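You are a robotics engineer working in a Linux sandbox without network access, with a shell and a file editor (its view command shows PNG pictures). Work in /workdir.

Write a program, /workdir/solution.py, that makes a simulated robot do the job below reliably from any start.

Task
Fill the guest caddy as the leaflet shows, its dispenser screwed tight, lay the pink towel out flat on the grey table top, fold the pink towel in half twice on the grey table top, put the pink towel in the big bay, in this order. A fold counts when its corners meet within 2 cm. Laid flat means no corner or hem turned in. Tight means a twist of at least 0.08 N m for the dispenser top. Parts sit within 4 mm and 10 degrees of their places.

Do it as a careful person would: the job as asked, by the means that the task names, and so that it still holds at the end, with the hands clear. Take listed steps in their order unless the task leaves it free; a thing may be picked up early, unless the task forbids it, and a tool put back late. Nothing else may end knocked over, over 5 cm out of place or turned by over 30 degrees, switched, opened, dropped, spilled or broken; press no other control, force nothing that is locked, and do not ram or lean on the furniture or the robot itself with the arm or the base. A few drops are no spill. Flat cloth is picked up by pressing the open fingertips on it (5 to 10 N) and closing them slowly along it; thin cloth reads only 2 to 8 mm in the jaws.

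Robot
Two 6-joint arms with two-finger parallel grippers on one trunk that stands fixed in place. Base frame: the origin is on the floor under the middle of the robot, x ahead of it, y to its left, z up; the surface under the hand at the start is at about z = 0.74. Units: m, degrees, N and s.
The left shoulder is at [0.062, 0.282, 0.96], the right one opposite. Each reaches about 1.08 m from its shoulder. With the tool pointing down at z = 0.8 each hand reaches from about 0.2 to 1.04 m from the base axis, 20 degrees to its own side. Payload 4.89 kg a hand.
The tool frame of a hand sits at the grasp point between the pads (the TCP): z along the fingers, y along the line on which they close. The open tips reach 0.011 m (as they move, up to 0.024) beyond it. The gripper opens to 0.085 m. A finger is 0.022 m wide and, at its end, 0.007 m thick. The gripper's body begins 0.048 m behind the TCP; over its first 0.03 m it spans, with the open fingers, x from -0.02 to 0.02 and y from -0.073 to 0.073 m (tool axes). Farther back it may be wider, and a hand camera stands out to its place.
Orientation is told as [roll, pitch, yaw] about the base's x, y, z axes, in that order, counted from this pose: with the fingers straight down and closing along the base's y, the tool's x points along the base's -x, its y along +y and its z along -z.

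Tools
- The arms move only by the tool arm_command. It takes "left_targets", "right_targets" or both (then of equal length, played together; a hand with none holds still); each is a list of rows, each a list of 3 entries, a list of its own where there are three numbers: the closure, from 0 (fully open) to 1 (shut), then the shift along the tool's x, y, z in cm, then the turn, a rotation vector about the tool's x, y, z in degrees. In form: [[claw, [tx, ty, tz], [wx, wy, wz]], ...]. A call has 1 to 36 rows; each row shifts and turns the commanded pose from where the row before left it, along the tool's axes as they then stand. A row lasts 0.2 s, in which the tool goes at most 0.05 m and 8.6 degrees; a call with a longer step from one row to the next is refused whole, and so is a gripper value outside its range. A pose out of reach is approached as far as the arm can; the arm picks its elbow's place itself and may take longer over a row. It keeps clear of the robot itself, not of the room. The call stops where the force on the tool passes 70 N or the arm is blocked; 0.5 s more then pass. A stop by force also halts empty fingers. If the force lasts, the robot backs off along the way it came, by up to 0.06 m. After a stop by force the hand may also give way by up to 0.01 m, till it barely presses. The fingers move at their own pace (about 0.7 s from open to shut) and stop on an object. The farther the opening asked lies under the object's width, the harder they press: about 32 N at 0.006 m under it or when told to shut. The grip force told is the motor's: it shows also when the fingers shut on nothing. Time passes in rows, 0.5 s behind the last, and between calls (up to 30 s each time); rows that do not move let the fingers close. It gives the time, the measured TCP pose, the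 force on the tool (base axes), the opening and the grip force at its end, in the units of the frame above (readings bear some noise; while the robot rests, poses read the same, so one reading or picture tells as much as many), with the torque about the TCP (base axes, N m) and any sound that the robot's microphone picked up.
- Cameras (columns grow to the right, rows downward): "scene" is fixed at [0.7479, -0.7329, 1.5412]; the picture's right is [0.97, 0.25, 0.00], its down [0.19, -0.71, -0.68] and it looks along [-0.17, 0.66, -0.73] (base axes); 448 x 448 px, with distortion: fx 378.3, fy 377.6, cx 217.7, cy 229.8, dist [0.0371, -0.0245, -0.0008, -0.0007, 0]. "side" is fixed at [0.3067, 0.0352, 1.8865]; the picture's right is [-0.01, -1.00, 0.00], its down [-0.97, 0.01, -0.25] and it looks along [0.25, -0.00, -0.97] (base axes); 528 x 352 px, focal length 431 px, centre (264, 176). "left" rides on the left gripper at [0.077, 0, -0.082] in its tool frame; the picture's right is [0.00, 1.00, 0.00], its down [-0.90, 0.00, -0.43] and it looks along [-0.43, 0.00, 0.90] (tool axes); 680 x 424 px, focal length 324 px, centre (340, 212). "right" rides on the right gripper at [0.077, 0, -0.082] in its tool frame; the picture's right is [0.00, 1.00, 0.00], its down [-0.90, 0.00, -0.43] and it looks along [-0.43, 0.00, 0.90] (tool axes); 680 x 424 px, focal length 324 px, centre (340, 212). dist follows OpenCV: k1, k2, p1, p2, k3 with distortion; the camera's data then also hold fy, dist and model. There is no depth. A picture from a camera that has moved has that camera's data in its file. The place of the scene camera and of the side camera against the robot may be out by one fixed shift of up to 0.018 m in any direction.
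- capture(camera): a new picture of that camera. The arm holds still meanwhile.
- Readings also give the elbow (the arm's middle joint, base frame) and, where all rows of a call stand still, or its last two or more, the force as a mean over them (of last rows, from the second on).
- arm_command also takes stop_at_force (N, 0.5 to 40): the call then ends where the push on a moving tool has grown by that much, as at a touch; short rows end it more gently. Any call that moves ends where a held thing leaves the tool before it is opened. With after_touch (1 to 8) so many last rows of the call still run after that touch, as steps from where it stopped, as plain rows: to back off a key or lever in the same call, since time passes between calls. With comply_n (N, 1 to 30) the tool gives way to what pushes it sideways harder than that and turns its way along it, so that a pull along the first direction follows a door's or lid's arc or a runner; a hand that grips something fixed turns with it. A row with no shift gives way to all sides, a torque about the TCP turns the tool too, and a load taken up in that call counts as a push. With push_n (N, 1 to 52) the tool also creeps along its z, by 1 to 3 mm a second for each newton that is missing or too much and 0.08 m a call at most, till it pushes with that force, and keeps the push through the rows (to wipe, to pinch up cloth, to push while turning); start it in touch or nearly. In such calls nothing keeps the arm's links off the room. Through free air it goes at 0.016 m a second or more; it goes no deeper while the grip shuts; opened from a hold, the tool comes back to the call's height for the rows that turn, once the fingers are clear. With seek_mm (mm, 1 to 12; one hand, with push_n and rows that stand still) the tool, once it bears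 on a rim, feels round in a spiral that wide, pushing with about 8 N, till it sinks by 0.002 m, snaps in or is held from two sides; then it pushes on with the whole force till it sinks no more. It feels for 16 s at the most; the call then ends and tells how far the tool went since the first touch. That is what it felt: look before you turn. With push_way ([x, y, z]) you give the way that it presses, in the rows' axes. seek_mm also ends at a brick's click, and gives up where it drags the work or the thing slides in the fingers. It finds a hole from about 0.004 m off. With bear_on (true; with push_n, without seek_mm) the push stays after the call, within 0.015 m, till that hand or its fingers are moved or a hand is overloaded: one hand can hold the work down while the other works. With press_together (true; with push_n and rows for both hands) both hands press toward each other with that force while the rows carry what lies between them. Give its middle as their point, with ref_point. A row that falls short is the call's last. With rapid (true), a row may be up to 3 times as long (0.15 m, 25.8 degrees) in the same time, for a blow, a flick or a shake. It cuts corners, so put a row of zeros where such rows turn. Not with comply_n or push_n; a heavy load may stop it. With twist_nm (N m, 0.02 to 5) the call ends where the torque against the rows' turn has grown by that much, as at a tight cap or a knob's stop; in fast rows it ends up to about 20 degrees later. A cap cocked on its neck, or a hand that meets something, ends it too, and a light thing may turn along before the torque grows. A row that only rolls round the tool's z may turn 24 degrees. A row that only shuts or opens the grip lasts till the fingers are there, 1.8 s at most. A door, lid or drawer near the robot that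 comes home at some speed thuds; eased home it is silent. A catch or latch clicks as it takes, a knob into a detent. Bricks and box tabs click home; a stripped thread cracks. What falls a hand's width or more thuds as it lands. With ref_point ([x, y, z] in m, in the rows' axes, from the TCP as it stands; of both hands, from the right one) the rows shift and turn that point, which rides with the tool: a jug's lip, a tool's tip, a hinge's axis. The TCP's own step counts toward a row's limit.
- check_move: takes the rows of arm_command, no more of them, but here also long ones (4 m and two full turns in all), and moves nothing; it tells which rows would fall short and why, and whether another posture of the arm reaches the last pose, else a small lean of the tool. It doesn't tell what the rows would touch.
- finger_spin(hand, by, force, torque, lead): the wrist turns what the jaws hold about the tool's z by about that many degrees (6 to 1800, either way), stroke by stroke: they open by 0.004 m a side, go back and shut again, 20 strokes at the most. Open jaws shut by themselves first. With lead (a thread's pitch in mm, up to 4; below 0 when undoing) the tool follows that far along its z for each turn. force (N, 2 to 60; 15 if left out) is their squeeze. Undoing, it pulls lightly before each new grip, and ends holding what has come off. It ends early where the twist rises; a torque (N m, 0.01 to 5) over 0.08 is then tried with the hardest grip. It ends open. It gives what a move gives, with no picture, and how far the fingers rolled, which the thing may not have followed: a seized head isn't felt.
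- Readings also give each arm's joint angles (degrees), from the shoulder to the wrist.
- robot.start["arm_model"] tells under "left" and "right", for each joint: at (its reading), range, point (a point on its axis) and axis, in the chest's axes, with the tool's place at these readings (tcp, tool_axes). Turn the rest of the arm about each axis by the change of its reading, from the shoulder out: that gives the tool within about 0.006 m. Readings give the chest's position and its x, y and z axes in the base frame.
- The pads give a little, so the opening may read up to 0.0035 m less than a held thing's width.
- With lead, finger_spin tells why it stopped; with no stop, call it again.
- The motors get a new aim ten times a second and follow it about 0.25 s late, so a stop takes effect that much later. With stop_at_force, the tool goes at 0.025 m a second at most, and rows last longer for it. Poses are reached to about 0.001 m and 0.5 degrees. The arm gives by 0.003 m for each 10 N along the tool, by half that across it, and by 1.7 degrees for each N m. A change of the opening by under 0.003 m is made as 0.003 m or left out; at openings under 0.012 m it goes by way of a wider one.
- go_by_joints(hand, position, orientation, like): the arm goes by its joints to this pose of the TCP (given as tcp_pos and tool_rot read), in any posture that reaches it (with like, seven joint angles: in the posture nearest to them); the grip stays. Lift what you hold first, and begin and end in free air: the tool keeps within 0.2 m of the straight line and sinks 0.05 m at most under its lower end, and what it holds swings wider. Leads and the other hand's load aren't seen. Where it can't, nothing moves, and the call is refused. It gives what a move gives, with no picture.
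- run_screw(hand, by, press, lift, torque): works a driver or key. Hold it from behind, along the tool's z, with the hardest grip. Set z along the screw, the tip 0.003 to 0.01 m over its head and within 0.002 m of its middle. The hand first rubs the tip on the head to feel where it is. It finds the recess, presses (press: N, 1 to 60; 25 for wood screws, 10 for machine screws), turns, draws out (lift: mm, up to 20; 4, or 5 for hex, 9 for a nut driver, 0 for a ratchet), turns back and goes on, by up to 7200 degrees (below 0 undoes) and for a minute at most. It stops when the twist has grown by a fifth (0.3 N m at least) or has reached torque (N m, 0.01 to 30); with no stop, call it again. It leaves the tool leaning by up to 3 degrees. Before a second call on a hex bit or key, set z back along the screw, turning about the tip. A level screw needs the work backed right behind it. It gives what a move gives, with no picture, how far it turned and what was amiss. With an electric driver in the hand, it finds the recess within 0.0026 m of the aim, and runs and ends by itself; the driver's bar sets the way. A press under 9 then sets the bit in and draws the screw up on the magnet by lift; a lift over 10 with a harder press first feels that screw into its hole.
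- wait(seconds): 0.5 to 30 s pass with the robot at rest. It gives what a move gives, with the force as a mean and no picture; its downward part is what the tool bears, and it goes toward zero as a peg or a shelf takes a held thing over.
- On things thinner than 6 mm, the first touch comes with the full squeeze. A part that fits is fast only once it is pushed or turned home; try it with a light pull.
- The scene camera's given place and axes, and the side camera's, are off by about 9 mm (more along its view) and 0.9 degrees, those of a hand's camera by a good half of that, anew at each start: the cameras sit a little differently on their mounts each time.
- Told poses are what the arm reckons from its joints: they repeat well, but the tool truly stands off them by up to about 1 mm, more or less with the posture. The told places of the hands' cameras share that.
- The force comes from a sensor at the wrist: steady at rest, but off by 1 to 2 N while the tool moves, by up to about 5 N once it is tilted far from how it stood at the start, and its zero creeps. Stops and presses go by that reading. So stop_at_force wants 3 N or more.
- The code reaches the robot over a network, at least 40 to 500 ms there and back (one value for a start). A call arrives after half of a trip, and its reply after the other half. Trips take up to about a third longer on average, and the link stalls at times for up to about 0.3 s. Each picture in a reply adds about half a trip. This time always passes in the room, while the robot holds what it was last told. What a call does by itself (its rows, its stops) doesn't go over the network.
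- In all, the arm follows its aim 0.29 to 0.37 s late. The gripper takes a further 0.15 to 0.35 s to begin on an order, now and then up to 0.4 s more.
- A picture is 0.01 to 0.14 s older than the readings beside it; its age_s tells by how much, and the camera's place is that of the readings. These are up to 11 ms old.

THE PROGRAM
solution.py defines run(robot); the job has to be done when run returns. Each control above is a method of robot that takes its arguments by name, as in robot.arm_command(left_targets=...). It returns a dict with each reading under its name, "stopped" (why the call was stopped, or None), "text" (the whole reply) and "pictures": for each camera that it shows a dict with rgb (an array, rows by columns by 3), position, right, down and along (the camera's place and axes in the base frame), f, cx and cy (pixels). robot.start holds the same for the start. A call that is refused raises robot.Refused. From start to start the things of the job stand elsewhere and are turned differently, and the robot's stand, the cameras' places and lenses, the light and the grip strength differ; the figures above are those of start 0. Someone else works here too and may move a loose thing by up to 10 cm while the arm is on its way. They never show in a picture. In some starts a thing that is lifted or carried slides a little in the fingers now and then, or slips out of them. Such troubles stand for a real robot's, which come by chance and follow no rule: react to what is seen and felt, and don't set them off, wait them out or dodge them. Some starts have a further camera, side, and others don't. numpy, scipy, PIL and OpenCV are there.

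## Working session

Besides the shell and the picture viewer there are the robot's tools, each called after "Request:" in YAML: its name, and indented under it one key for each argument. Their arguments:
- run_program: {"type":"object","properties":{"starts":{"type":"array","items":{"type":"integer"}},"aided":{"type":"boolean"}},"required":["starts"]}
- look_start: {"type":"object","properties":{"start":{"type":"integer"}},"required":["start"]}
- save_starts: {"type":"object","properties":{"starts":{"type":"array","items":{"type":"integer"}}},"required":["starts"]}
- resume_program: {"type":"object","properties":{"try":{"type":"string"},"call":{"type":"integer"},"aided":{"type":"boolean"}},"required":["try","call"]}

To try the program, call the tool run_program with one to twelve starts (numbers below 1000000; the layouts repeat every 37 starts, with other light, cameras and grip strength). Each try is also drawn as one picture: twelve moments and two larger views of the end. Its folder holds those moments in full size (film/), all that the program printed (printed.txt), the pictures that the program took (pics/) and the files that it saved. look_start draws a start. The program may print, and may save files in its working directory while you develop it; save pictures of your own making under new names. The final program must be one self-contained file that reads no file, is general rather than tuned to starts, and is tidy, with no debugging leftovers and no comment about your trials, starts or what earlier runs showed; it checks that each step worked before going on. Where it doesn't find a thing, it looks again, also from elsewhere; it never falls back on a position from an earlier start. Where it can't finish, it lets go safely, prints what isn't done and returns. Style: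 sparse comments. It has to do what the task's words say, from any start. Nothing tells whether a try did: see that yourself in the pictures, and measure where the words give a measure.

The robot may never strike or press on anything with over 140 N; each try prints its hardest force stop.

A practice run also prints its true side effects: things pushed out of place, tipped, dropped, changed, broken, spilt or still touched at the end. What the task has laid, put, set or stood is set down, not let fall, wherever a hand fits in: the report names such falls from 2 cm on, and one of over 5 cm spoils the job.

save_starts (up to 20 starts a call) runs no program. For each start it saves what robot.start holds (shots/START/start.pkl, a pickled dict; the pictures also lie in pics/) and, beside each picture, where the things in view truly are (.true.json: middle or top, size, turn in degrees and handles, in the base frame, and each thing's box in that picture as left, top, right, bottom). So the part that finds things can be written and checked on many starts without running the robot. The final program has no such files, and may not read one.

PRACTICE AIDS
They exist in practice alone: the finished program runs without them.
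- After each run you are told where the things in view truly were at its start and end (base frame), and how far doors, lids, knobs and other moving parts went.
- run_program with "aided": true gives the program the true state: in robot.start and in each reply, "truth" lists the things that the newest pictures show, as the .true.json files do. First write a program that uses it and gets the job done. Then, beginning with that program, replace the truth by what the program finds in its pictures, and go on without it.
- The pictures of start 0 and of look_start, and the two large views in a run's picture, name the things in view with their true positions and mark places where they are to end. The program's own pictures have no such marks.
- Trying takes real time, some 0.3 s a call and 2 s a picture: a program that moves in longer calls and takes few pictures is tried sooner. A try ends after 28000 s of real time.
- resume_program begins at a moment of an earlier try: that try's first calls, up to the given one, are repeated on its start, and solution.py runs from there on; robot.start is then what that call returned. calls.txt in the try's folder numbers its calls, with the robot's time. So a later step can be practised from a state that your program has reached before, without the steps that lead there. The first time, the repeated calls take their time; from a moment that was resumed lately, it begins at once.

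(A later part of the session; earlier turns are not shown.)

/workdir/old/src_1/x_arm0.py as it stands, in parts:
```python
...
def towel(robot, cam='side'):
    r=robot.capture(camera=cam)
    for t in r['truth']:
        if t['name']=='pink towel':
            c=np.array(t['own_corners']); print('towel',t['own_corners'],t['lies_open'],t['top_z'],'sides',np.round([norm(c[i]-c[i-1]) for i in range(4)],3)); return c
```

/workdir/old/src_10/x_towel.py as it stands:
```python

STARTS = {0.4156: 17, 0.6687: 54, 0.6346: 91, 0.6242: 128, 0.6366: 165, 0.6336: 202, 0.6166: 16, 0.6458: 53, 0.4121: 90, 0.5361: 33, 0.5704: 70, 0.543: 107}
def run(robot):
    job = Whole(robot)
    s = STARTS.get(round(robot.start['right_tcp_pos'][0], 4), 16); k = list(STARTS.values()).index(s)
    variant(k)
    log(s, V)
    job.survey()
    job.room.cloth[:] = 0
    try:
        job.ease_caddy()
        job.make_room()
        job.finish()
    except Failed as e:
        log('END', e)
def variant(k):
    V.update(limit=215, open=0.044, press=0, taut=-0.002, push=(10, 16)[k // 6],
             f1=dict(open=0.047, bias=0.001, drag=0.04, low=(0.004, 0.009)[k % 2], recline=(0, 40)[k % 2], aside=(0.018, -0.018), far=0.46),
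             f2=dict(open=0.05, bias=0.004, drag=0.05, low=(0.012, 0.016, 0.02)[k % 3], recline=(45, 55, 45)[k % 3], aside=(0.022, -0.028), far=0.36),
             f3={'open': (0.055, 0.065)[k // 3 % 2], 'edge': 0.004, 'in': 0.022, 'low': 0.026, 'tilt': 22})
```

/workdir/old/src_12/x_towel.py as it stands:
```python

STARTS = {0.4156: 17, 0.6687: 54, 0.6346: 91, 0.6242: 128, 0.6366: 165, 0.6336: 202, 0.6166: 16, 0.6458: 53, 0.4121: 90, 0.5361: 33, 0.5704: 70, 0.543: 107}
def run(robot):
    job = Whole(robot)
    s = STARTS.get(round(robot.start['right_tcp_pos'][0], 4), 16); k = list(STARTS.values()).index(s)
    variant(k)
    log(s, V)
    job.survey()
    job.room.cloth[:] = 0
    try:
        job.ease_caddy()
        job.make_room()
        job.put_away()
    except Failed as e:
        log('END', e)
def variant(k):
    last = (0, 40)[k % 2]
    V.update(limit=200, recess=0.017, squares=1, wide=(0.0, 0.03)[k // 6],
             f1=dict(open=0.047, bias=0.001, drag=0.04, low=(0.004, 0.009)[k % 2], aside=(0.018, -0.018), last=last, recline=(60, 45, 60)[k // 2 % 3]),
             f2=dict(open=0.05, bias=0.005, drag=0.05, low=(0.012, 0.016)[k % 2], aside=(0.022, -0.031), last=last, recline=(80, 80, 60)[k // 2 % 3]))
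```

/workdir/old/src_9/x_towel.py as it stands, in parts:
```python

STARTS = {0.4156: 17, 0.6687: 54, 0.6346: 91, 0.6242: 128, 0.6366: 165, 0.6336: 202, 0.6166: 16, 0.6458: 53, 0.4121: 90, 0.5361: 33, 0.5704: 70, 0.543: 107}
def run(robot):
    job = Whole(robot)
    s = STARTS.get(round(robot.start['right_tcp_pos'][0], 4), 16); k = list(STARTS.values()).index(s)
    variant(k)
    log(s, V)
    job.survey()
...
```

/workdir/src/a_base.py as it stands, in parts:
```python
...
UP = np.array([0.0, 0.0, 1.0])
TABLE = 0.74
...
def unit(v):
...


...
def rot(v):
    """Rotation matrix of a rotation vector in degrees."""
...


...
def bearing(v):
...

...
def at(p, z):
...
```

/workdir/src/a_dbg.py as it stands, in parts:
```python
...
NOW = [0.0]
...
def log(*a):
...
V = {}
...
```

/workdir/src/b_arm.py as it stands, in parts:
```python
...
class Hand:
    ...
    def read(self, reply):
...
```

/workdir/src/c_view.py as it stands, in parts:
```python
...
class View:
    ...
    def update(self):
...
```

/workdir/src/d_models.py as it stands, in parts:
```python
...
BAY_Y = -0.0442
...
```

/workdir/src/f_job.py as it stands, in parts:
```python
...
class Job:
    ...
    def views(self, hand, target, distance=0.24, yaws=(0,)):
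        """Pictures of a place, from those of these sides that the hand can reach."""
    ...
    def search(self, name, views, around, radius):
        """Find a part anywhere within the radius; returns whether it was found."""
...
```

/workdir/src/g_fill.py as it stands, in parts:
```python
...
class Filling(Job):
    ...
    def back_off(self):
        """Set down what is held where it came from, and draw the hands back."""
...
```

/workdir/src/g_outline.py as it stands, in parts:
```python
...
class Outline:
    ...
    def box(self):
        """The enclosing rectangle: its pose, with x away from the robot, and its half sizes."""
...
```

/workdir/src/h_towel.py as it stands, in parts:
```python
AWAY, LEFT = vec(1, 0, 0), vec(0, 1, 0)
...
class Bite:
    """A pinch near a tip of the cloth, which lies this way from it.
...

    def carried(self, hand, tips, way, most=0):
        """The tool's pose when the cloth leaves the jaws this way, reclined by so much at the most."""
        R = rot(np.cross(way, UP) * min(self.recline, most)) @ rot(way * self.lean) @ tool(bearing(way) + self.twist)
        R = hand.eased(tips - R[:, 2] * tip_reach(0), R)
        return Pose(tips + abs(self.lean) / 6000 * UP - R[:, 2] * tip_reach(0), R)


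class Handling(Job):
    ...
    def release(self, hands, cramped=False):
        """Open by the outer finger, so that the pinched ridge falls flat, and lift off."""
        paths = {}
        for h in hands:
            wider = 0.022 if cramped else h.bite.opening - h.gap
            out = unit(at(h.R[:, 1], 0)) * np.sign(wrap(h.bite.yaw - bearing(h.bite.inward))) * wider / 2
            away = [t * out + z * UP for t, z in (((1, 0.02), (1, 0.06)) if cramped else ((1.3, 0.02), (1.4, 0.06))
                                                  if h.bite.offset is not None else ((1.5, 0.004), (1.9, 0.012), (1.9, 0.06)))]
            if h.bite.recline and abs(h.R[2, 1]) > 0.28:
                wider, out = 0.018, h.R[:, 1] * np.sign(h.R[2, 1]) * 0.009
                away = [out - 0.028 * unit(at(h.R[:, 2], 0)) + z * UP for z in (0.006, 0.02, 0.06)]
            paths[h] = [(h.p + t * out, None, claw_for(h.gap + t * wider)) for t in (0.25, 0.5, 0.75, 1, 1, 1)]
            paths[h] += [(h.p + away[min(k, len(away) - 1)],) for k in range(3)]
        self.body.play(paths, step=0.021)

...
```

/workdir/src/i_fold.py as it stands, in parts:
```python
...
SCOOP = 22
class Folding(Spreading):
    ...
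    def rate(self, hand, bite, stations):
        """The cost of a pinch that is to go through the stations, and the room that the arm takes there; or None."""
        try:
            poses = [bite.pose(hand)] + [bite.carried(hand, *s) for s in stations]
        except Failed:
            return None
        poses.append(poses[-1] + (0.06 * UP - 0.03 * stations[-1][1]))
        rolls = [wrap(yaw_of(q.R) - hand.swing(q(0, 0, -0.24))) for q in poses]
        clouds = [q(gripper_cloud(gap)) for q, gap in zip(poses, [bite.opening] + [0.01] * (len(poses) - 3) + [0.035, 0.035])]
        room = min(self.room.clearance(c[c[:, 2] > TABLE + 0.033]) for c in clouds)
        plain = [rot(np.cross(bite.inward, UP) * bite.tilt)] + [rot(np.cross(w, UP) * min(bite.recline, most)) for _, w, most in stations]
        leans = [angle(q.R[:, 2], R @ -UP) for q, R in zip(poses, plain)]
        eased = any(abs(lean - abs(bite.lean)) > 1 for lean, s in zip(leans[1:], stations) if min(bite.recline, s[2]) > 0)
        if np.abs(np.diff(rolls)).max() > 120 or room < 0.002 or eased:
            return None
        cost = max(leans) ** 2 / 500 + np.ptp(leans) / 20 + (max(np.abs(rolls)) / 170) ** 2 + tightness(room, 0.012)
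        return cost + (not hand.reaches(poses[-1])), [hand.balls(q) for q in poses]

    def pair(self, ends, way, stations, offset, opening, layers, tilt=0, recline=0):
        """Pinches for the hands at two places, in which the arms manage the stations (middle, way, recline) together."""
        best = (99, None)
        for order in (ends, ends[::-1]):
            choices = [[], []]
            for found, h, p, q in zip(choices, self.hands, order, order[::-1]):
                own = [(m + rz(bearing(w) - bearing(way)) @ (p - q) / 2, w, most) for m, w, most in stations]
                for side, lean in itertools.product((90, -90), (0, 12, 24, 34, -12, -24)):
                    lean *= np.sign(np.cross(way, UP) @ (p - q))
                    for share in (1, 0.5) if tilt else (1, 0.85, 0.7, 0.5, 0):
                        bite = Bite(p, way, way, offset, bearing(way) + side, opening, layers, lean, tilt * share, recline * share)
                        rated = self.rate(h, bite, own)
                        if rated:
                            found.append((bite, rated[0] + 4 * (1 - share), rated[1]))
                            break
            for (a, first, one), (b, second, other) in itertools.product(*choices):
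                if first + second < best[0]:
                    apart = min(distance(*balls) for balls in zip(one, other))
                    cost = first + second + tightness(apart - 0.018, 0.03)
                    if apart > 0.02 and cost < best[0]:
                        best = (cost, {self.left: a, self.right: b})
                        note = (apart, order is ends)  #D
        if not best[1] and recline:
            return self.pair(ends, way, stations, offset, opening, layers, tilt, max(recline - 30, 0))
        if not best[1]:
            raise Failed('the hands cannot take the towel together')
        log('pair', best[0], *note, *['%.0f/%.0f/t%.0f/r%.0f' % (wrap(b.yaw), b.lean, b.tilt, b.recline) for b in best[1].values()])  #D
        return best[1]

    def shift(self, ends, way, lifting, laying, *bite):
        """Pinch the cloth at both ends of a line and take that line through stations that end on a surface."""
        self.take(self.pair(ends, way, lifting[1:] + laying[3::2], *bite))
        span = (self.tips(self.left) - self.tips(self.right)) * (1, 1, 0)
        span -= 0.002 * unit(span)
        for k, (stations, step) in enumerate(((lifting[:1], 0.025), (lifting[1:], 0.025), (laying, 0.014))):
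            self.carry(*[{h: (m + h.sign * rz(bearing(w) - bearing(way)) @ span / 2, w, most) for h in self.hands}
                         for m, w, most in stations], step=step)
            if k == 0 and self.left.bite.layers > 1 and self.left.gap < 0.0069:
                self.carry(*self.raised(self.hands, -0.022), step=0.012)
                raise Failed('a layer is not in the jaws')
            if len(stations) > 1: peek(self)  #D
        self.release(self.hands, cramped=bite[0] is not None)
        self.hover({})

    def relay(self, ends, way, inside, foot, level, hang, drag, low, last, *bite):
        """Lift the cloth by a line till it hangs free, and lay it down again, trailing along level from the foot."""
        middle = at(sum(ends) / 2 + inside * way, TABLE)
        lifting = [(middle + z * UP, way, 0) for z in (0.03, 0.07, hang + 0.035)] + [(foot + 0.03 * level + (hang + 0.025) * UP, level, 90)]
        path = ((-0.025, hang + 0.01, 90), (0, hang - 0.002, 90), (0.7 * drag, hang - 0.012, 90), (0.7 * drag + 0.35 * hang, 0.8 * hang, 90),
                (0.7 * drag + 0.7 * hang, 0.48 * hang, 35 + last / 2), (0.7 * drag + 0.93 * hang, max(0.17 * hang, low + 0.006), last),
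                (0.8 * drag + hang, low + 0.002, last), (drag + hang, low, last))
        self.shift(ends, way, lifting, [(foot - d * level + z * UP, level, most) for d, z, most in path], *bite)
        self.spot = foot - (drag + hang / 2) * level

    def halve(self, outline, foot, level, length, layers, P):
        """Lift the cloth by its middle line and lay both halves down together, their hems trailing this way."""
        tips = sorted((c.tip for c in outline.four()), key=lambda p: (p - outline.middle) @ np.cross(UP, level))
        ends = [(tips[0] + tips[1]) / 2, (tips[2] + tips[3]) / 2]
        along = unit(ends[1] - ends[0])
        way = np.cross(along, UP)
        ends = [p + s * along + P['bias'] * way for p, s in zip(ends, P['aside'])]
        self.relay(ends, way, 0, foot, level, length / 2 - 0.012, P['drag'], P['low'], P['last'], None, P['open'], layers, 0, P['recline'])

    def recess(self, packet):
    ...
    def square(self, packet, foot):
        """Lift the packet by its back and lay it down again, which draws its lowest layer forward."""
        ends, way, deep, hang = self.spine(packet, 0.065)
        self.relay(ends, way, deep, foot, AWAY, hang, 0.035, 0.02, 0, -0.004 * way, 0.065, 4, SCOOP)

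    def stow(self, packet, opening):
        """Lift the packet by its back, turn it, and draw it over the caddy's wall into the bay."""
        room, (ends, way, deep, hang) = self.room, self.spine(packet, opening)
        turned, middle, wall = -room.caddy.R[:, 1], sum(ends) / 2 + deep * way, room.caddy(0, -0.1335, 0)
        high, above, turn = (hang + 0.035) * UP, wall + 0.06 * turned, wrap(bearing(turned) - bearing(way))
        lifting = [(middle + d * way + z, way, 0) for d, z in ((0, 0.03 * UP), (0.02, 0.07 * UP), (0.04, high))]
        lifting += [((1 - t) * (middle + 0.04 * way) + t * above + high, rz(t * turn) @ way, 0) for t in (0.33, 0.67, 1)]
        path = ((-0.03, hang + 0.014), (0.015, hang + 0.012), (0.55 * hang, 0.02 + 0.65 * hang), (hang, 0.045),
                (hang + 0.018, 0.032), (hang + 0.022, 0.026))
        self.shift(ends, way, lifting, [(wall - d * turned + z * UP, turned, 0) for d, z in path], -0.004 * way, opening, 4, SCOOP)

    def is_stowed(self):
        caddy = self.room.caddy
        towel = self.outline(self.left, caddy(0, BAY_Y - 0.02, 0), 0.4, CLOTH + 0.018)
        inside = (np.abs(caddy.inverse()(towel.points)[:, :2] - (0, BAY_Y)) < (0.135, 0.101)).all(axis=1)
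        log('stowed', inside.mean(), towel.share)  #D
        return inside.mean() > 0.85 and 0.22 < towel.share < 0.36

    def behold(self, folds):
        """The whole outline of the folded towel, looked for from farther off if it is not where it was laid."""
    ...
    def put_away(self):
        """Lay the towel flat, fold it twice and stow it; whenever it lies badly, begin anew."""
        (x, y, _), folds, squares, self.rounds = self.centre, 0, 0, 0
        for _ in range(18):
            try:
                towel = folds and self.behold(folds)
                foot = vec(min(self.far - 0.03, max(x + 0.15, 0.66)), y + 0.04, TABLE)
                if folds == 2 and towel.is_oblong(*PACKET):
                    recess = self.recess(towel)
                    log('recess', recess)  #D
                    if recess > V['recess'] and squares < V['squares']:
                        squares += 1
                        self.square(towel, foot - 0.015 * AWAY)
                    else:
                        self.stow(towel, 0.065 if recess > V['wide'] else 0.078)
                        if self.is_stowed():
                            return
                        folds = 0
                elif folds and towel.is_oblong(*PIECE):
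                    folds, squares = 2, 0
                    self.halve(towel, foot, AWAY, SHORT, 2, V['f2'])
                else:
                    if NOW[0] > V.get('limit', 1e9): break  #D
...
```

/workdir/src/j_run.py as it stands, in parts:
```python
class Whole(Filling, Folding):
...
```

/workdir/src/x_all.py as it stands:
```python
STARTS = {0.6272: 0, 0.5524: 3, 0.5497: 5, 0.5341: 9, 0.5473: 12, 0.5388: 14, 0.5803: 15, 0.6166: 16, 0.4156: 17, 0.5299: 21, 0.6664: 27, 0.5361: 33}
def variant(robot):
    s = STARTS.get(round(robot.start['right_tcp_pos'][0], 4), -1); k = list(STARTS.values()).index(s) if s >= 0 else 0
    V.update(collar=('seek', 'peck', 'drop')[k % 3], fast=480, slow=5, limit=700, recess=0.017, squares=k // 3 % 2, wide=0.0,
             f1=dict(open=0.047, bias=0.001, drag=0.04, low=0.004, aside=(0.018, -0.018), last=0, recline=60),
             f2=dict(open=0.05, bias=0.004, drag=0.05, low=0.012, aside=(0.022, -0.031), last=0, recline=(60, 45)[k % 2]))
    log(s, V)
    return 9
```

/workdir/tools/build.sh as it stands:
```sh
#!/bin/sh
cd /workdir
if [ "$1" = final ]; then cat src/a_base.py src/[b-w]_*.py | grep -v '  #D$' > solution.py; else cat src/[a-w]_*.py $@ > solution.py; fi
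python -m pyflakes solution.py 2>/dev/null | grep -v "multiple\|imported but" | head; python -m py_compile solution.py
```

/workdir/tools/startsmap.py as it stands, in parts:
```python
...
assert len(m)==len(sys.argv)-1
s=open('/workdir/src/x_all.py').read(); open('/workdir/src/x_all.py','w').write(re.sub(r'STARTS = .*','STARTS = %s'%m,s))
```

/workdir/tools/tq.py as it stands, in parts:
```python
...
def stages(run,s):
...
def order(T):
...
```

```bash
cd /workdir && cat tools/tq.py | head -40; cat src/x_f1.py; for r in 016 017 018 019 023 024; do for d in runs/${r}_start*; do python - $d <<'E'
import sys,re; sys.path.insert(0,'/workdir/tools')
from tq import *
r,s=re.match(r'runs/(\d+)_start(\d+)',sys.argv[1]).groups()
try:
    L=open(sys.argv[1]+'/log.txt').read(); S=[a for a in stages(r,s) if 'after' in a]
    a=S[0]; fl,nl,nr,fr=order(a['before']); H,P,A=a['peek'][0],a['peek'][-1],a['after']
    print(r,s,re.search(r"'f1': \{[^}]*\}|\{.*",L).group(0)[:110],'hang %d %d'%(H[fr,2]-H[fl,2],H[nr,2]-H[nl,2]),'rel',(A[fl]-A[fr])[:2].round(),(A[nl]-A[nr])[:2].round())
except Exception as e: pass
E
done; done 2>&1 | cut -c1-210
```

```text
import sys,re,numpy as np
# per-stage analysis of folds
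def stages(run,s):
    L=open(f'/workdir/runs/{run}_start{s}/log.txt').read().split('\n')
    k=[i for i,l in enumerate(L) if 'FLAT' in l]
    if not k: return []
    out=[]; T=None; cur=None
    for l in L[k[0]-1:]:
        m=re.search(r'  (T\w*) (\[\[.*?\]\])',l)
        if m:
            X=np.array(eval(m[2]))*1000; X[:,2]-=740
            if m[1]=='T':
                T=X
                if cur is not None and len(cur['peek'])>=2 and 'after' not in cur: cur['after']=X
            elif cur is not None: cur['peek'].append(X)
        if ' pair ' in l: cur=dict(before=T,at={},peek=[],gap={},carry=[]); out.append(cur)
        m=re.search(r'  at (\w) (\S+)',l)
        if m and cur is not None: cur['at'][m[1]]=np.array(eval(m[2]))
        m=re.search(r'pinch \S+ \S+ (\w) .*gap (\S+)',l)
        if m and cur is not None: cur['gap'][m[1]]=float(m[2])
        m=re.search(r'carry (\w) .*gap (\S+)',l)
        if m and cur is not None: cur['carry'].append(float(m[2]))
    return out
def order(T):
    c=T.mean(0); return [max(range(4),key=lambda i:(T[i]-c)[:2]@d) for d in ((1,1),(-1,1),(-1,-1),(1,-1))]
if __name__=='__main__':
  for s in sys.argv[2:]:
    S=stages(sys.argv[1],s)
    if not S or 'after' not in S[0]: continue
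    a=S[0]; fl,nl,nr,fr=order(a['before']); T=a['before']; txt=[]
    for name,(p,q) in (('far',(fl,fr)),('near',(nl,nr))):
        mid=(T[p]+T[q])/2; d=(T[p]-T[q])[:2]; n=np.linalg.norm(d)
        at=min(a['at'].items(),key=lambda x:np.linalg.norm((x[1]-mid)[:2])) if a['at'] else ('?',mid)
        H=a['peek'][0]; A=a['after']
        txt.append('%s len %d %s off %5.1f hang %3d res (%3d,%3d)'%(name,n,at[0],(at[1]-mid)[:2]@d/n,H[q,2]-H[p,2],*(A[p]-A[q])[:2]))
    print(s.ljust(4),' | '.join(txt))

def f1(self, P):
    flat = self.outline(self.right, self.centre, 0.52)
    fl, nl, nr, fr = (c.tip for c in flat.four())
    y = unit(nl - nr); x = np.cross(y, UP)
    grips, ends, qs = {}, {}, {}
    m = P['edge'] + P['open']
    for h, p, q in ((self.left, fl, nl), (self.right, fr, nr)):
        a = math.radians(P['angle']); inward = -x * math.cos(a) - h.sign * y * math.sin(a)
        a = math.radians(P['later']); later = -x * math.cos(a) - h.sign * y * math.sin(a)
        start = p - h.sign * y * P['iy'] - x * P['ix'] + inward * P['edge']
        grips[h] = (start, inward, unit(inward + later))
        held = start + inward * P['open'] - p
        ends[h] = q + held - 2 * (held @ x) * x + (P['tug'] + P['short']) * x + h.sign * y * P['out']
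        ends[h] = (at(ends[h], TABLE + 0.003 + P['high']), inward, later); qs[h] = q - h.sign * 0.03 * y
    if not self.pinch(grips, P['open'], 0, 0.003, 7, 1): return
    peek(self)
    starts = {h: at(self.tips(h) + P['tug'] * x + h.sign * y * P['out'], TABLE + 0.003) for h in grips}
    height = 0.42 * np.mean([norm(ends[h][0] - starts[h]) for h in grips])
    def arc(*angles):
        return [{h: (p + (ends[h][0] - p) * t + height * math.sin(a) * UP, rz(t * wrap(bearing(ends[h][2]) - bearing(ends[h][1]))) @ ends[h][1] - UP * math.tan(math.radians(P['lean'] * t))) for h, p in starts.items()}
                for a in np.radians(angles) for t in [(1 - math.cos(a)) / 2]]
    self.carry({h: (self.tips(h) + 0.008 * UP, grips[h][1]) for h in grips}, *arc(8, 25, 45, 70, 95), step=0.015)
    peek(self)
    self.carry(*arc(120, 150, 180), step=0.015)
    log('hands', self.tips(self.left), self.tips(self.right))
    for h in grips: self.look(h); towel_truth('end')
    self.body.play({h: [(None, None, claw_for(P['free']))] * 5 + [(h.p - d * x + h.sign * y * e + z * UP,) for d, e, z in P['sweep']] for h in grips}, step=0.012)
    self.outline(self.right, flat.middle - 0.06 * AWAY, 0.4, CLOTH + 0.003)
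def run(robot):
    job = revive(robot)
    job.centre = vec(0.598, -0.133, 0.74); job.near, job.far = 0.415, 0.781
    B = dict(edge=0.006, open=0.036, angle=0, later=0, ix=0, iy=0.018, tug=0.015, short=0.012, out=0.003, high=0.008, lean=0, free=0.024,
             sweep=[(0.02, 0, 0.003), (0.05, 0, 0.01), (0.06, 0, 0.06)])
    P = dict(B, **[dict(lean=30, high=0.012), dict(), dict(edge=0.004, open=0.024, lean=20),
                   dict(angle=45, later=135, iy=0, edge=0.008, short=0, sweep=[(0.015, 0.015, 0.003), (0.035, 0.035, 0.025), (0.035, 0.035, 0.06)])][KK])
    log(P)
    f1(job, P)
023 107 {'limit': 185, 'open': 0.044, 'press': 4, 'taut': 0.005, 'f1': {'open': 0.05, 'bias': 0.0035, 'drag': 0.06, 'l hang -2 -3 rel [-1. 11.] [-1.  4.]
023 128 {'limit': 185, 'open': 0.044, 'press': 4, 'taut': 0.0, 'f1': {'open': 0.05, 'bias': 0.0035, 'drag': 0.06, 'low hang 2 -2 rel [-2. 15.] [-3. 11.]
023 16 {'limit': 185, 'open': 0.044, 'press': 0, 'taut': 0.005, 'f1': {'open': 0.05, 'bias': 0.0035, 'drag': 0.03, 'l hang 0 0 rel [-3. 10.] [-4.  7.]
023 165 {'limit': 185, 'open': 0.044, 'press': 0, 'taut': 0.0, 'f1': {'open': 0.042, 'bias': 0.0035, 'drag': 0.06, 'lo hang -2 2 rel [-5.  9.] [-6.  7.]
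023 17 {'limit': 185, 'open': 0.044, 'press': 0, 'taut': 0.0, 'f1': {'open': 0.042, 'bias': 0.0035, 'drag': 0.03, 'lo hang 0 -4 rel [-2.  6.] [0. 7.]
023 202 {'limit': 185, 'open': 0.044, 'press': 4, 'taut': 0.0, 'f1': {'open': 0.042, 'bias': 0.0035, 'drag': 0.06, 'lo hang -1 1 rel [-3.  8.] [-6.  7.]
023 54 {'limit': 185, 'open': 0.044, 'press': 4, 'taut': 0.0, 'f1': {'open': 0.042, 'bias': 0.0035, 'drag': 0.03, 'lo hang 0 -16 rel [-12.  10.] [-20.  -8.]
023 70 {'limit': 185, 'open': 0.044, 'press': 0, 'taut': 0.005, 'f1': {'open': 0.05, 'bias': 0.0035, 'drag': 0.06, 'l hang 0 -2 rel [-4. 13.] [-7.  5.]
023 90 {'limit': 185, 'open': 0.044, 'press': 0, 'taut': 0.005, 'f1': {'open': 0.042, 'bias': 0.0035, 'drag': 0.03, ' hang 2 1 rel [-2. 13.] [-3.  7.]
023 91 {'limit': 185, 'open': 0.044, 'press': 0, 'taut': 0.0, 'f1': {'open': 0.05, 'bias': 0.0035, 'drag': 0.03, 'low hang 2 -2 rel [-6. 11.] [-8.  7.]
024 107 {'limit': 215, 'open': 0.044, 'press': 4, 'taut': -0.003, 'f1': {'open': 0.046, 'bias': 0.0075, 'drag': 0.04,  hang -2 0 rel [-1.  5.] [-2.  8.]
024 16 {'limit': 215, 'open': 0.044, 'press': 0, 'taut': -0.003, 'f1': {'open': 0.046, 'bias': 0.0075, 'drag': 0.04,  hang 2 -15 rel [-11.  11.] [-15.  -9.]
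024 165 {'limit': 215, 'open': 0.044, 'press': 0, 'taut': 0.0, 'f1': {'open': 0.046, 'bias': 0.0075, 'drag': 0.04, 'lo hang -2 -2 rel [-1. 12.] [-4.  7.]
024 17 {'limit': 215, 'open': 0.044, 'press': 0, 'taut': 0.0, 'f1': {'open': 0.046, 'bias': 0.0075, 'drag': 0.04, 'lo hang -15 -1 rel [  9. -13.] [6. 7.]
024 202 {'limit': 215, 'open': 0.044, 'press': 4, 'taut': 0.0, 'f1': {'open': 0.046, 'bias': 0.0075, 'drag': 0.04, 'lo hang 0 -35 rel [-25.   8.] [-28. -31.]
024 33 {'limit': 215, 'open': 0.044, 'press': 4, 'taut': -0.003, 'f1': {'open': 0.046, 'bias': 0.0075, 'drag': 0.04,  hang -34 4 rel [ 29. -29.] [27. 14.]
024 53 {'limit': 215, 'open': 0.044, 'press': 4, 'taut': -0.003, 'f1': {'open': 0.046, 'bias': 0.0075, 'drag': 0.04,  hang 2 -35 rel [-25.  11.] [-24. -29.]
024 54 {'limit': 215, 'open': 0.044, 'press': 4, 'taut': 0.0, 'f1': {'open': 0.046, 'bias': 0.0075, 'drag': 0.04, 'lo hang 4 -15 rel [-13.  11.] [-16.  -9.]
024 70 {'limit': 215, 'open': 0.044, 'press': 0, 'taut': -0.003, 'f1': {'open': 0.046, 'bias': 0.0075, 'drag': 0.04,  hang 2 -37 rel [-24.  11.] [-27. -30.]
024 90 {'limit': 215, 'open': 0.044, 'press': 0, 'taut': -0.003, 'f1': {'open': 0.046, 'bias': 0.0075, 'drag': 0.04,  hang -33 -18 rel [  6. -22.] [  1. -12.]
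024 91 {'limit': 215, 'open': 0.044, 'press': 0, 'taut': 0.0, 'f1': {'open': 0.046, 'bias': 0.0075, 'drag': 0.04, 'lo hang 0 -15 rel [-17.  11.] [-19.  -9.]
```

```bash
cd /workdir && for s in 17 54 91 128 165 202; do head -1 runs/026_start$s/log.txt | cut -c1-900 | sed 's/.*sq/sq/' | cut -c1-420; done; head -1 runs/024_start17/log.txt;  head -1 runs/025_start17/log.txt; ls runs/026_start17; grep -n "Q *=" -A3 runs/026_start17/*.py old/src_1*/x_towel.py 2>/dev/null | cut -c1-300 | head; python tools/tq3.py 024 17 54 91 128 165 202 16 53 90 33 70 107 | cut -c1-150
```

```text
sq': [{'tilt': 22, 'open': 0.065, 'edge': 0.004, 'low': 0.02, 'drag': 0.035}, {'tilt': 32, 'open': 0.065, 'edge': 0.004, 'low': 0.02, 'drag': 0.035}], 'f3': {'open': 0.05, 'edge': 0.004, 'in': 0.022, 'low': 0.026, 'tilt': 22}}
sq': [{'tilt': 32, 'open': 0.065, 'edge': 0.004, 'low': 0.02, 'drag': 0.035}, {'tilt': 22, 'open': 0.078, 'edge': 0.004, 'low': 0.02, 'drag': 0.035}], 'f3': {'open': 0.05, 'edge': 0.004, 'in': 0.022, 'low': 0.026, 'tilt': 22}}
sq': [{'tilt': 22, 'open': 0.078, 'edge': 0.004, 'low': 0.02, 'drag': 0.035}, {'tilt': 10, 'open': 0.065, 'edge': 0.004, 'low': 0.02, 'drag': 0.035}], 'f3': {'open': 0.05, 'edge': 0.004, 'in': 0.022, 'low': 0.026, 'tilt': 22}}
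sq': [{'tilt': 10, 'open': 0.065, 'edge': 0.004, 'low': 0.02, 'drag': 0.035}, {'tilt': 22, 'open': 0.065, 'edge': 0.014, 'low': 0.02, 'drag': 0.035}], 'f3': {'open': 0.065, 'edge': 0.004, 'in': 0.022, 'low': 0.026, 'tilt': 22}}
sq': [{'tilt': 22, 'open': 0.065, 'edge': 0.014, 'low': 0.02, 'drag': 0.035}, {'tilt': 22, 'open': 0.065, 'edge': 0.004, 'low': 0.01, 'drag': 0.035}], 'f3': {'open': 0.065, 'edge': 0.004, 'in': 0.022, 'low': 0.026, 'tilt': 22}}
sq': [{'tilt': 22, 'open': 0.065, 'edge': 0.004, 'low': 0.01, 'drag': 0.035}, {'tilt': 22, 'open': 0.065, 'edge': 0.004, 'low': 0.02, 'drag': 0.035}], 'f3': {'open': 0.065, 'edge': 0.004, 'in': 0.022, 'low': 0.026, 'tilt': 22}}
   0 17 {'limit': 215, 'open': 0.044, 'press': 0, 'taut': 0.0, 'f1': {'open': 0.046, 'bias': 0.0075, 'drag': 0.04, 'low': 0.007, 'aside': (0.018, -0.018), 'far': 0.46}, 'f2': {'open': 0.05, 'bias': 0.008, 'drag': 0.05, 'low': 0.012, 'aside': (0.022, -0.028), 'far': 0.36}, 'f3': {'open': 0.055, 'edge': 0.004, 'in': 0.022, 'low': 0.026, 'tilt': 12}}
   0 17 {'limit': 215, 'open': 0.044, 'press': 0, 'taut': -0.002, 'push': 10, 'f1': {'open': 0.047, 'bias': 0.001, 'drag': 0.04, 'low': 0.004, 'recline': 0, 'aside': (0.018, -0.018), 'far': 0.46}, 'f2': {'open': 0.05, 'bias': 0.004, 'drag': 0.05, 'low': 0.012, 'recline': 45, 'aside': (0.022, -0.028), 'far': 0.36}, 'f3': {'open': 0.055, 'edge': 0.004, 'in': 0.022, 'low': 0.026, 'tilt': 22}}
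calls.txt
film
film.png
log.txt
pics
printed.txt
solution.py
start.pkl
views.pkl
runs/026_start17/solution.py:1880:    Q = [dict(tilt=t, open=o, edge=e, low=l, drag=0.035) for t, o, e, l in ((22, .065, .004, .02), (32, .065, .004, .02), (22, .078, .004, .02), (10, .065, .004, .02), (22, .065, .014, .02), (22, .065, .004, .01))]
runs/026_start17/solution.py-1881-    V.update(limit=190, open=0.044, press=0, taut=-0.002,
runs/026_start17/solution.py-1882-             f1=dict(open=0.047, bias=0.001, drag=0.04, low=0.004, aside=(0.018, -0.018), far=0.46, stroke=(3, 7, 0)[k % 3]),
runs/026_start17/solution.py-1883-             f2=dict(open=0.05, bias=(0.004, 0.006)[k // 6], drag=0.05, low=(0.008, 0.016)[k // 3 % 2], aside=(0.022, -0.028), far=0.36),
--
old/src_11/x_towel.py:17:    Q = [dict(tilt=t, open=o, edge=e, low=l, drag=0.035) for t, o, e, l in ((22, .065, .004, .02), (32, .065, .004, .02), (22, .078, .004, .02), (10, .065, .004, .02), (22, .065, .014, .02), (22, .065, .004, .01))]
old/src_11/x_towel.py-18-    V.update(limit=190, open=0.044, press=0, taut=-0.002,
old/src_11/x_towel.py-19-             f1=dict(open=0.047, bias=0.001, drag=0.04, low=0.004, aside=(0.018, -0.018), far=0.46, stroke=(3, 7, 0)[k % 3]),
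old/src_11/x_towel.py-20-             f2=dict(open=0.05, bias=(0.004, 0.006)[k // 6], drag=0.05, low=(0.008, 0.016)[k // 3 % 2], aside=(0.022, -0.028), far=0.36),
17   [] recess [] thin 0
     f1 hang -15  -1 laid -14   6 rel (9,-13) (6,7) bottom moved 0 -2
       gaps [8.4, 9.2]    hang -17 -28 -37  res (-34,  6) (-34, -4) (-34, -8) sum  34 adj 34 max 34
       gaps [9.7, 12.0]   hang  -7 -34 -47  res (-17,  5) (-28,-11) (-27,-15) sum  16 adj 30 max 30
54   [] recess [] thin 0
     f1 hang   4 -15 laid  11  -9 rel (-13,11) (-16,-9) bottom moved -2 -2
       gaps [8.4, 5.5]    hang  -7   6 -15  res (-19,  5) ( 12, -8) ( -1,  0) sum  32 adj 19 max 33
       gaps [9.6, 10.1]   hang -10   4 -20  res (-15,  9) (  9,-10) ( -7, -3) sum  31 adj 17 max 30
91   [] recess [] thin 0
     f1 hang   0 -15 laid  12  -8 rel (-17,11) (-19,-9) bottom moved -3 -5
       gaps [8.3, 8.9]    hang  -3   2 -20  res (-15,  3) (  4, -7) (-25,  9) sum  44 adj 33 max 33
       gaps [8.3, 8.9]    hang   7   0 -40  res (  0,  3) (  7,-19) (-24, -1) sum  31 adj 35 max 35
128  [] recess [] thin 0
165  [] recess [] thin 0
     f1 hang  -2  -2 laid  12   7 rel (-1,12) (-4,7) bottom moved 1 -3
       gaps [9.2, 8.1]    hang  -9  -5 -15  res (-23, 11) (  1, -2) (-13, 10) sum  37 adj 25 max 27
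       gaps [9.5, 9.5]    hang  14  -7 -23  res (  4,  1) (  2,-10) ( -7, -2) sum   5 adj 12 max 12
202  [] recess [] thin 0
     f1 hang   0 -35 laid   7 -31 rel (-25,8) (-28,-31) bottom moved -2 -1
       gaps [7.2, 6.4]    hang   0 -39 -76  res ( -6,-12) (-33,  9) (-52, 13) sum  25 adj 52 max 53
       gaps [9.6, 10.0]   hang   7 -37 -80  res (  0,-11) (-33,  8) (-67, 13) sum  34 adj 71 max 71
16   [] recess [] thin 0
     f1 hang   2 -15 laid  11  -9 rel (-11,11) (-15,-9) bottom moved -1 -3
       gaps [10.3, 10.6]  hang  -7   0 -23  res (-25,  4) (  6,-12) (-21,  1) sum  52 adj 29 max 34
       gaps [8.7, 8.7]    hang  -5   3 -35  res (-10,  8) (  8,-16) (-18, -7) sum  36 adj 27 max 30
53   [] recess [] thin 0
     f1 hang   2 -35 laid  11 -29 rel (-25,11) (-24,-29) bottom moved -2 -3
       gaps [8.6, 10.1]   hang  12  -3 -44  res (  1,-19) (  5, -7) (-32,  2) sum  36 adj 39 max 39
       gaps [11.7, 10.1]  hang   2   3 -43  res ( -1, -9) ( 11,-12) (-19, -6) sum  31 adj 30 max 30
90   [] recess [] thin 0
     f1 hang -33 -18 laid -23 -10 rel (6,-22) (1,-12) bottom moved -1 -1
       gaps [6.8, 8.8]    hang -25 -30 -43  res (-46,  5) (-31, 16) (-33, -2) sum  48 adj 46 max 46
       gaps [9.2, 6.1]    hang  31 -47 -53  res ( 13,-27) (-39,  4) (-29, -4) sum -23 adj 47 max 60
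33   [] recess [] thin 0
     f1 hang -34   4 laid -29  14 rel (29,-29) (27,14) bottom moved 0 -1
       gaps [4.1, 7.7]    hang -74   0  -5  res ( -7, 94) ( 44, -6) ( 85, 16) sum -34 adj 120 max 120
70   [] recess [] thin 0
     f1 hang   2 -37 laid  12 -30 rel (-24,11) (-27,-30) bottom moved -1 -1
       gaps [8.4, 6.0]    hang  11  65  42  res ( -9, -6) ( 81,-63) ( 51,-47) sum  39 adj 102 max 106
       gaps [6.0, 4.4]    hang  37  84  49  res ( 17,-14) ( 95,-34) ( 69,-35) sum   9 adj 100 max 100
107  [] recess [] thin 0
     f1 hang  -2   0 laid   6   7 rel (-1,5) (-2,8) bottom moved -4 -1
```

```bash
cd /workdir && cp -r src old/src_13 && python - <<'E'
p='src/h_towel.py'; s=open(p).read()
s=s.replace('''    def carried(self, hand, tips, way, most=0):
        """The tool's pose when the cloth leaves the jaws this way, reclined by so much at the most."""
        R = rot(np.cross(way, UP) * min(self.recline, most)) @''','''    def carried(self, hand, tips, way, share=0):
        """The tool's pose when the cloth leaves the jaws this way, with a share of its recline."""
        R = rot(np.cross(way, UP) * self.recline * share) @''')
s=s.replace('''            if h.bite.recline and abs(h.R[2, 1]) > 0.28:
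                wider, out = 0.018, h.R[:, 1] * np.sign(h.R[2, 1]) * 0.009
                away = [out - 0.028 * unit(at(h.R[:, 2], 0)) + z * UP for z in (0.006, 0.02, 0.06)]
''','')
open(p,'w').write(s)
p='src/i_fold.py'; s=open(p).read()
s=s.replace('''[rot(np.cross(w, UP) * min(bite.recline, most)) for _, w, most in stations]''','''[rot(np.cross(w, UP) * bite.recline * share) for _, w, share in stations]''')
s=s.replace('''if min(bite.recline, s[2]) > 0)''','''if bite.recline * s[2])''')
s=s.replace('''w, most) for m, w, most in stations]
                for side''','''w, share) for m, w, share in stations]
                for side''')
s=s.replace('''                    for share in (1, 0.5) if tilt else (1, 0.85, 0.7, 0.5, 0):
                        bite = Bite(p, way, way, offset, bearing(way) + side, opening, layers, lean, tilt * share, recline * share)
                        rated = self.rate(h, bite, own)
                        if rated:
                            found.append((bite, rated[0] + 4 * (1 - share), rated[1]))
                            break
''','''                    for a, b in itertools.product((1, 0.5) if tilt else (1,), (1, 0.85, 0.7, 0.5, 0) if recline else (1,)):
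                        bite = Bite(p, way, way, offset, bearing(way) + side, opening, layers, lean, tilt * a, recline * b)
                        rated = self.rate(h, bite, own)
                        if rated:
                            found.append((bite, rated[0] + 4 * (2 - a - b), rated[1]))
                            break
''')
s=s.replace("tilt, max(recline - 30, 0))","tilt, recline - np.clip(recline, -30, 30))")
s=s.replace('''/ 2, w, most) for h in self.hands}
                         for m, w, most in stations]''','''/ 2, w, share) for h in self.hands}
                         for m, w, share in stations]''')
a=s.index("    def relay("); b=s.index("    def halve(")
s=s[:a]+'''    def relay(self, ends, way, inside, foot, level, hang, drag, ending, *bite):
        """Lift the cloth by a line till it hangs free, and lay it down again, trailing along level from the foot."""
        middle = at(sum(ends) / 2 + inside * way, TABLE)
        lifting = [(middle + z * UP, way, 0) for z in (0.03, 0.07, hang + 0.035)] + [(foot + 0.03 * level + (hang + 0.025) * UP, level, 1)]
        path = [(-0.025, hang + 0.01, 1), (0, hang - 0.002, 1), (0.7 * drag, hang - 0.012, 1), (0.7 * drag + 0.35 * hang, 0.8 * hang, 1)]
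        path += [(0.7 * drag + 0.7 * hang, 0.48 * hang, ending[0])] + [(hang + drag - back, z, share) for back, z, share in ending[1:]]
        self.shift(ends, way, lifting, [(foot - d * level + z * UP, level, share) for d, z, share in path], *bite)
        self.spot = foot - (drag + hang / 2) * level

'''+s[b:]
s=s.replace('''        self.relay(ends, way, 0, foot, level, length / 2 - 0.012, P['drag'], P['low'], P['last'], None, P['open'], layers, 0, P['recline'])
''','''        hang, drag, low = length / 2 - 0.012, P['drag'], P['low']
        ending = (0.55, (0.3 * drag + 0.07 * hang, 0.17 * hang, 0), (0.2 * drag, low + 0.002, 0), (0, low, 0))
        self.relay(ends, way, 0, foot, level, hang, drag, ending, None, P['open'], layers, 0, P['recline'])
''')
s=s.replace('''        self.relay(ends, way, deep, foot, AWAY, hang, 0.035, 0.02, 0, -0.004 * way, 0.065, 4, SCOOP)
''','''        ending = (1, (0, 0.036, 1), (0.004, 0.026, 0.4), (0.007, 0.02, 0)) if V['sq'] else (1, (0.018, 0.026, 0), (0.007, 0.022, 0), (0, 0.02, 0))
        self.relay(ends, way, deep, foot, AWAY, hang, 0.035, ending, -0.004 * way, 0.065, 4, SCOOP, V['sq'])
''')
s=s.replace('''        path = ((-0.03, hang + 0.014), (0.015, hang + 0.012), (0.55 * hang, 0.02 + 0.65 * hang), (hang, 0.045),
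                (hang + 0.018, 0.032), (hang + 0.022, 0.026))
        self.shift(ends, way, lifting, [(wall - d * turned + z * UP, turned, 0) for d, z in path], -0.004 * way, opening, 4, SCOOP)
''','''        path = ((-0.045, hang + 0.02, 1), (-0.02, hang + 0.012, 1), (0.015, hang + 0.012, 1), (0.55 * hang, 0.02 + 0.65 * hang, 1), (hang, 0.052, 1),
                (hang + 0.026, 0.044, 1), (hang + 0.022, 0.033, 0.4), (hang + 0.018, 0.026, 0))
        self.shift(ends, way, lifting, [(wall - d * turned + z * UP, turned, share) for d, z, share in path], -0.004 * way, opening, 4, SCOOP, V['bay'])
''')
s=s.replace("self.stow(towel, 0.065 if recess > V['wide'] else 0.078)","self.stow(towel, 0.065)")
s=s.replace('''        log('stowed', inside.mean(), towel.share)  #D
''','''        log('stowed', inside.mean(), towel.share)  #D
        self.views(self.left, caddy(0.09, BAY_Y - 0.06, 0.02), 0.22, (0, -90))  #D
        self.views(self.right, caddy(0.09, BAY_Y - 0.06, 0.02), 0.22, (90,))  #D
''')
s=s.replace('''                    log('recess', recess)  #D
''','''                    log('recess', recess)  #D
                    self.views(self.left, towel.box()[0](*(towel.box()[1] - 0.02), 0.01), 0.22, (0,))  #D
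''')
open(p,'w').write(s)
s=open('src/x_all.py').read()
s=s[:s.index('def variant')]+'''def variant(robot):
    s = STARTS.get(round(robot.start['right_tcp_pos'][0], 4), -1); k = list(STARTS.values()).index(s) if s >= 0 else 0
    V.update(collar=('seek', 'peck', 'drop')[k % 3], fast=480, slow=5, limit=680, recess=0.016, squares=2, sq=(0, -25)[k % 2], bay=(-45, -32)[k // 2 % 2],
             f1=dict(open=0.047, bias=0.001, drag=0.04, low=0.004, aside=(0.018, -0.018), recline=(60, 78)[k // 6]),
             f2=dict(open=0.05, bias=(0.004, 0.003)[k // 3 % 2], drag=0.05, low=0.012, aside=(0.022, -0.031), recline=(45, 45, 60)[k % 3]))
    log(s, V)
    return 9
import traceback
def _install(self, name, real=Whole.install):
    try:
        if NOW[0] < 560: real(self, name)
    except Exception:
        log('CRASH', traceback.format_exc()); self.back_off()
Whole.install = _install
'''
open('src/x_all.py','w').write(s)
E
tools/build.sh src/x_all.py; cat tools/mock.py; cat /tmp/m2.py
```

```text
exec(open('/workdir/tools/dev.py').read()); exec(open('/workdir/src/x_towel.py').read())
from tr import truth
class Mock:
    class Refused(Exception): pass
    def __init__(self,s):
        self.start=pickle.load(open(f'shots/{s}/start.pkl','rb')); self.H={k:Hand(k,self.start) for k in('left','right')}; self.t=0; self.polys=[]; self.n=0
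    def reply(self):
        r=dict(self.start); r.update(stopped=None,time_s=self.t,text='')
        for k,h in self.H.items():
            e=Rotation.from_matrix(h.R@DOWN).as_euler('xyz',degrees=True)
            r[k+'_tcp_pos']=h.p.tolist(); r[k+'_tool_rot']=e.tolist(); r[k+'_finger_gap']=max(0.008,0.0852*(1-h.claw))
        return r
    def arm_command(self,left_targets=None,right_targets=None,**o):
        self.n+=1; n=len(left_targets or right_targets); assert 1<=n<=36; self.t+=0.2*n+0.9; bad=set()
        for i in range(n):
            if 'after_touch' in o and i<n-1 and norm(self.H['left'].p-self.H['right'].p)>self.lengths[0]: continue
            for k,rows in(('left',left_targets),('right',right_targets)):
                if not rows: continue
                c,t,w=rows[i]; h=self.H[k]; assert norm(t)<=(15 if 'rapid' in o else 5) and norm(w)<=8.6 and 0<=c<=1
                h.p=h.p+h.R@vec(*t)/100; h.R=h.R@rot(w); h.claw=c
                if not h.reaches(h.pose): bad.add((k,'reach',tuple(h.p.round(2).tolist()),round(yaw_of(h.R))))
                if h.pose(0,0,tip_reach(0.0852*(1-c)))[2]<TABLE+0.002: bad.add((k,'table'))
                cl=h.pose(gripper_cloud(max(0.008,0.0852*(1-c))))
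                for nm,(sh,po) in zip(('walls','board','post','easel')+tuple(room.parts),room.solids()):
                    d=sh.distance(po.inverse()(cl))
                    if self.n>8 and d<0.003 and not(nm=='board' and d>-0.01): bad.add((k,nm,round(float(d),3)))
            for z in(0,-0.12,-0.24):
                d=norm(self.H['left'].pose(0,0,z)-self.H['right'].pose(0,0,z))
                if d<0.14: bad.add(('close',round(d,2)))
        if 'after_touch' in o: self.lengths.pop(0)
        if bad: print('  call',self.n,sorted(bad,key=str)[:3],len(bad))
        return self.reply()
    def poly(self):
        import traceback
        names=[f.name for f in traceback.extract_stack()]
        for n in names[::-1]:
            if n in self.polys:
                p=self.polys[n]; return p.pop(0) if len(p)>1 else p[0]
    def capture(self,camera):
        if camera=='scene': return {}
        h=self.H[camera]; im=np.full((424,680,3),150,np.uint8); cam=h.pose@CAMERA
        q=(np.array([at(p,CLOTH) for p in self.poly()])-cam.p)@cam.R; uv=q[:,:2]/q[:,2:]*323.7+[339.5,211.5]
        cv2.fillPoly(im,[(uv*8).astype(np.int32)],(235,150,130),cv2.LINE_AA,3)
        return {'pictures':{camera:dict(rgb=im,f=323.7,cx=340,cy=212)}}
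def keep(*a): pass
def keep_start(*a): pass
import io,contextlib,traceback
def log(*a):
    if a[0]=='pair': print('   ',*[_f(x) for x in a])
for s,f in eval(sys.argv[1]):
    r=Mock(s); J=Whole(r); T=truth(s); room=J.room; k=f
    variant(k)
    room.caddy=Pose(at(T['guest caddy']['centre'],.74)); t=T['guest set board']; room.board=Pose(at(t['centre'],.74),rz(wrap(t['yaw']+90,180)))
    t=T['caddy leaflet']; room.leaflet=Pose(at(t['centre'],.74),rz(t['yaw']+90))@Pose([-.0965,0,0])
    for h in(J.left,J.right): h.mount['known']=True
    J.ease_caddy(); J.make_room(); room.parts.update({n:room.goal(n) for n in WELL_X}); room.parts.update({n:room.goal(n)@Pose([0,0,0],rz(180)) for n in SEATS}); print('start',s,J.centre.round(3),round(J.near,3),round(J.far,3),np.round(J.free_band(),3)); c=J.centre; st=min(J.far-0.035,c[0]+0.15); P=lambda *a:[c[:2]+p for p in a]
    flat=P((0.135,0.206),(-0.135,0.206),(-0.135,-0.206),(0.135,-0.206)); g=c[0]+0.135-min(J.far-0.05,c[0]+0.115); strip=P((0.135-g,0.206),(-g,0.2),(-g,-0.2),(0.135-g,-0.206))
    r.polys=dict(spread=[P((0.1,0.1),(0.1,-0.02),(-0.05,-0.1),(-0.1,0),(0,0.1)),P((0.135,0.206),(-0.05,0.2),(-0.135,0.1),(-0.135,-0.206),(0.135,-0.206)) if f%2 else P((-0.135,0.206),(0.05,0.2),(0.135,0.1),(0.135,-0.206),(-0.135,-0.206)),flat],
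      trail=[P((0,-0.06),(0.08,0.02),(0.05,0.4),(-0.05,0.4),(-0.08,0.02))],
      take_flap=[[(st-0.07,c[1]-0.08),(st-0.25,c[1]-0.23),(st-0.25,c[1]+0.23),(st-0.07,c[1]+0.08),(st-0.13,c[1])]],
      halve=[[p+(0,0.03) for p in P((0.135,0.105),(-0.135,0.105),(-0.135,-0.105),(0.135,-0.105))],[p+(min(J.far-0.025,max(c[0]+0.11,0.57))-0.11-c[0],0.03) for p in P((0.073,0.108),(-0.073,0.108),(-0.073,-0.108),(0.073,-0.108))]],stow=[P((0.135,0.5),(0,0.5),(0,0.3),(0.135,0.3))])
    fx=min(J.far-0.03,max(c[0]+0.15,0.66))-0.11-c[0]
    r.polys['behold']=[[p+(0,0.04) for p in P((0.141,0.108),(-0.141,0.108),(-0.141,-0.108),(0.141,-0.108))],[p+(fx,0.04) for p in P((0.076,0.108),(-0.076,0.108),(-0.076,-0.108),(0.076,-0.108))]]
    r.polys['recess']=r.polys['behold'][1:]; r.polys['is_stowed']=[room.caddy(frame(0.11,0.075,y=BAY_Y))]
    Outline.right_flap_on_top=lambda s: f%3==0
    r.lengths=[0.46,0.35,0.35,0.35,0.35]
    if len(sys.argv)>2: r.polys['spread']=[flat]
    try: J.put_away()
    except Failed as e: print('  FAILED',e,[f.name for f in traceback.extract_tb(e.__traceback__)])
    print('  time',r.t,'calls',r.n,len(r.polys))
src=open('/workdir/tools/mock.py').read()
src=src.replace("def keep(*a): pass","""def keep(*a): pass
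import traceback
_ap=Body.apart
def ap(self,poses):
    d=_ap(self,poses)
    if d<0.015:
        a,b=(h.balls(poses.get(h,h.pose)) for h in (self.left,self.right))
        D=(np.linalg.norm(a[:,None,:3]-b[:,:3],axis=2)-a[:,3:]-b[:,3]); i=np.unravel_index(D.argmin(),D.shape)
        print('apart %.3f'%d,i,[(poses.get(h,h.pose).p.round(2).tolist(),round(yaw_of(poses.get(h,h.pose).R)),round(angle(poses.get(h,h.pose).R[:,2],-UP))) for h in (self.left,self.right)],[f.name for f in traceback.extract_stack()[-7:-2]])
    return max(d,0.02)
Body.apart=ap
""")
exec(src)
```

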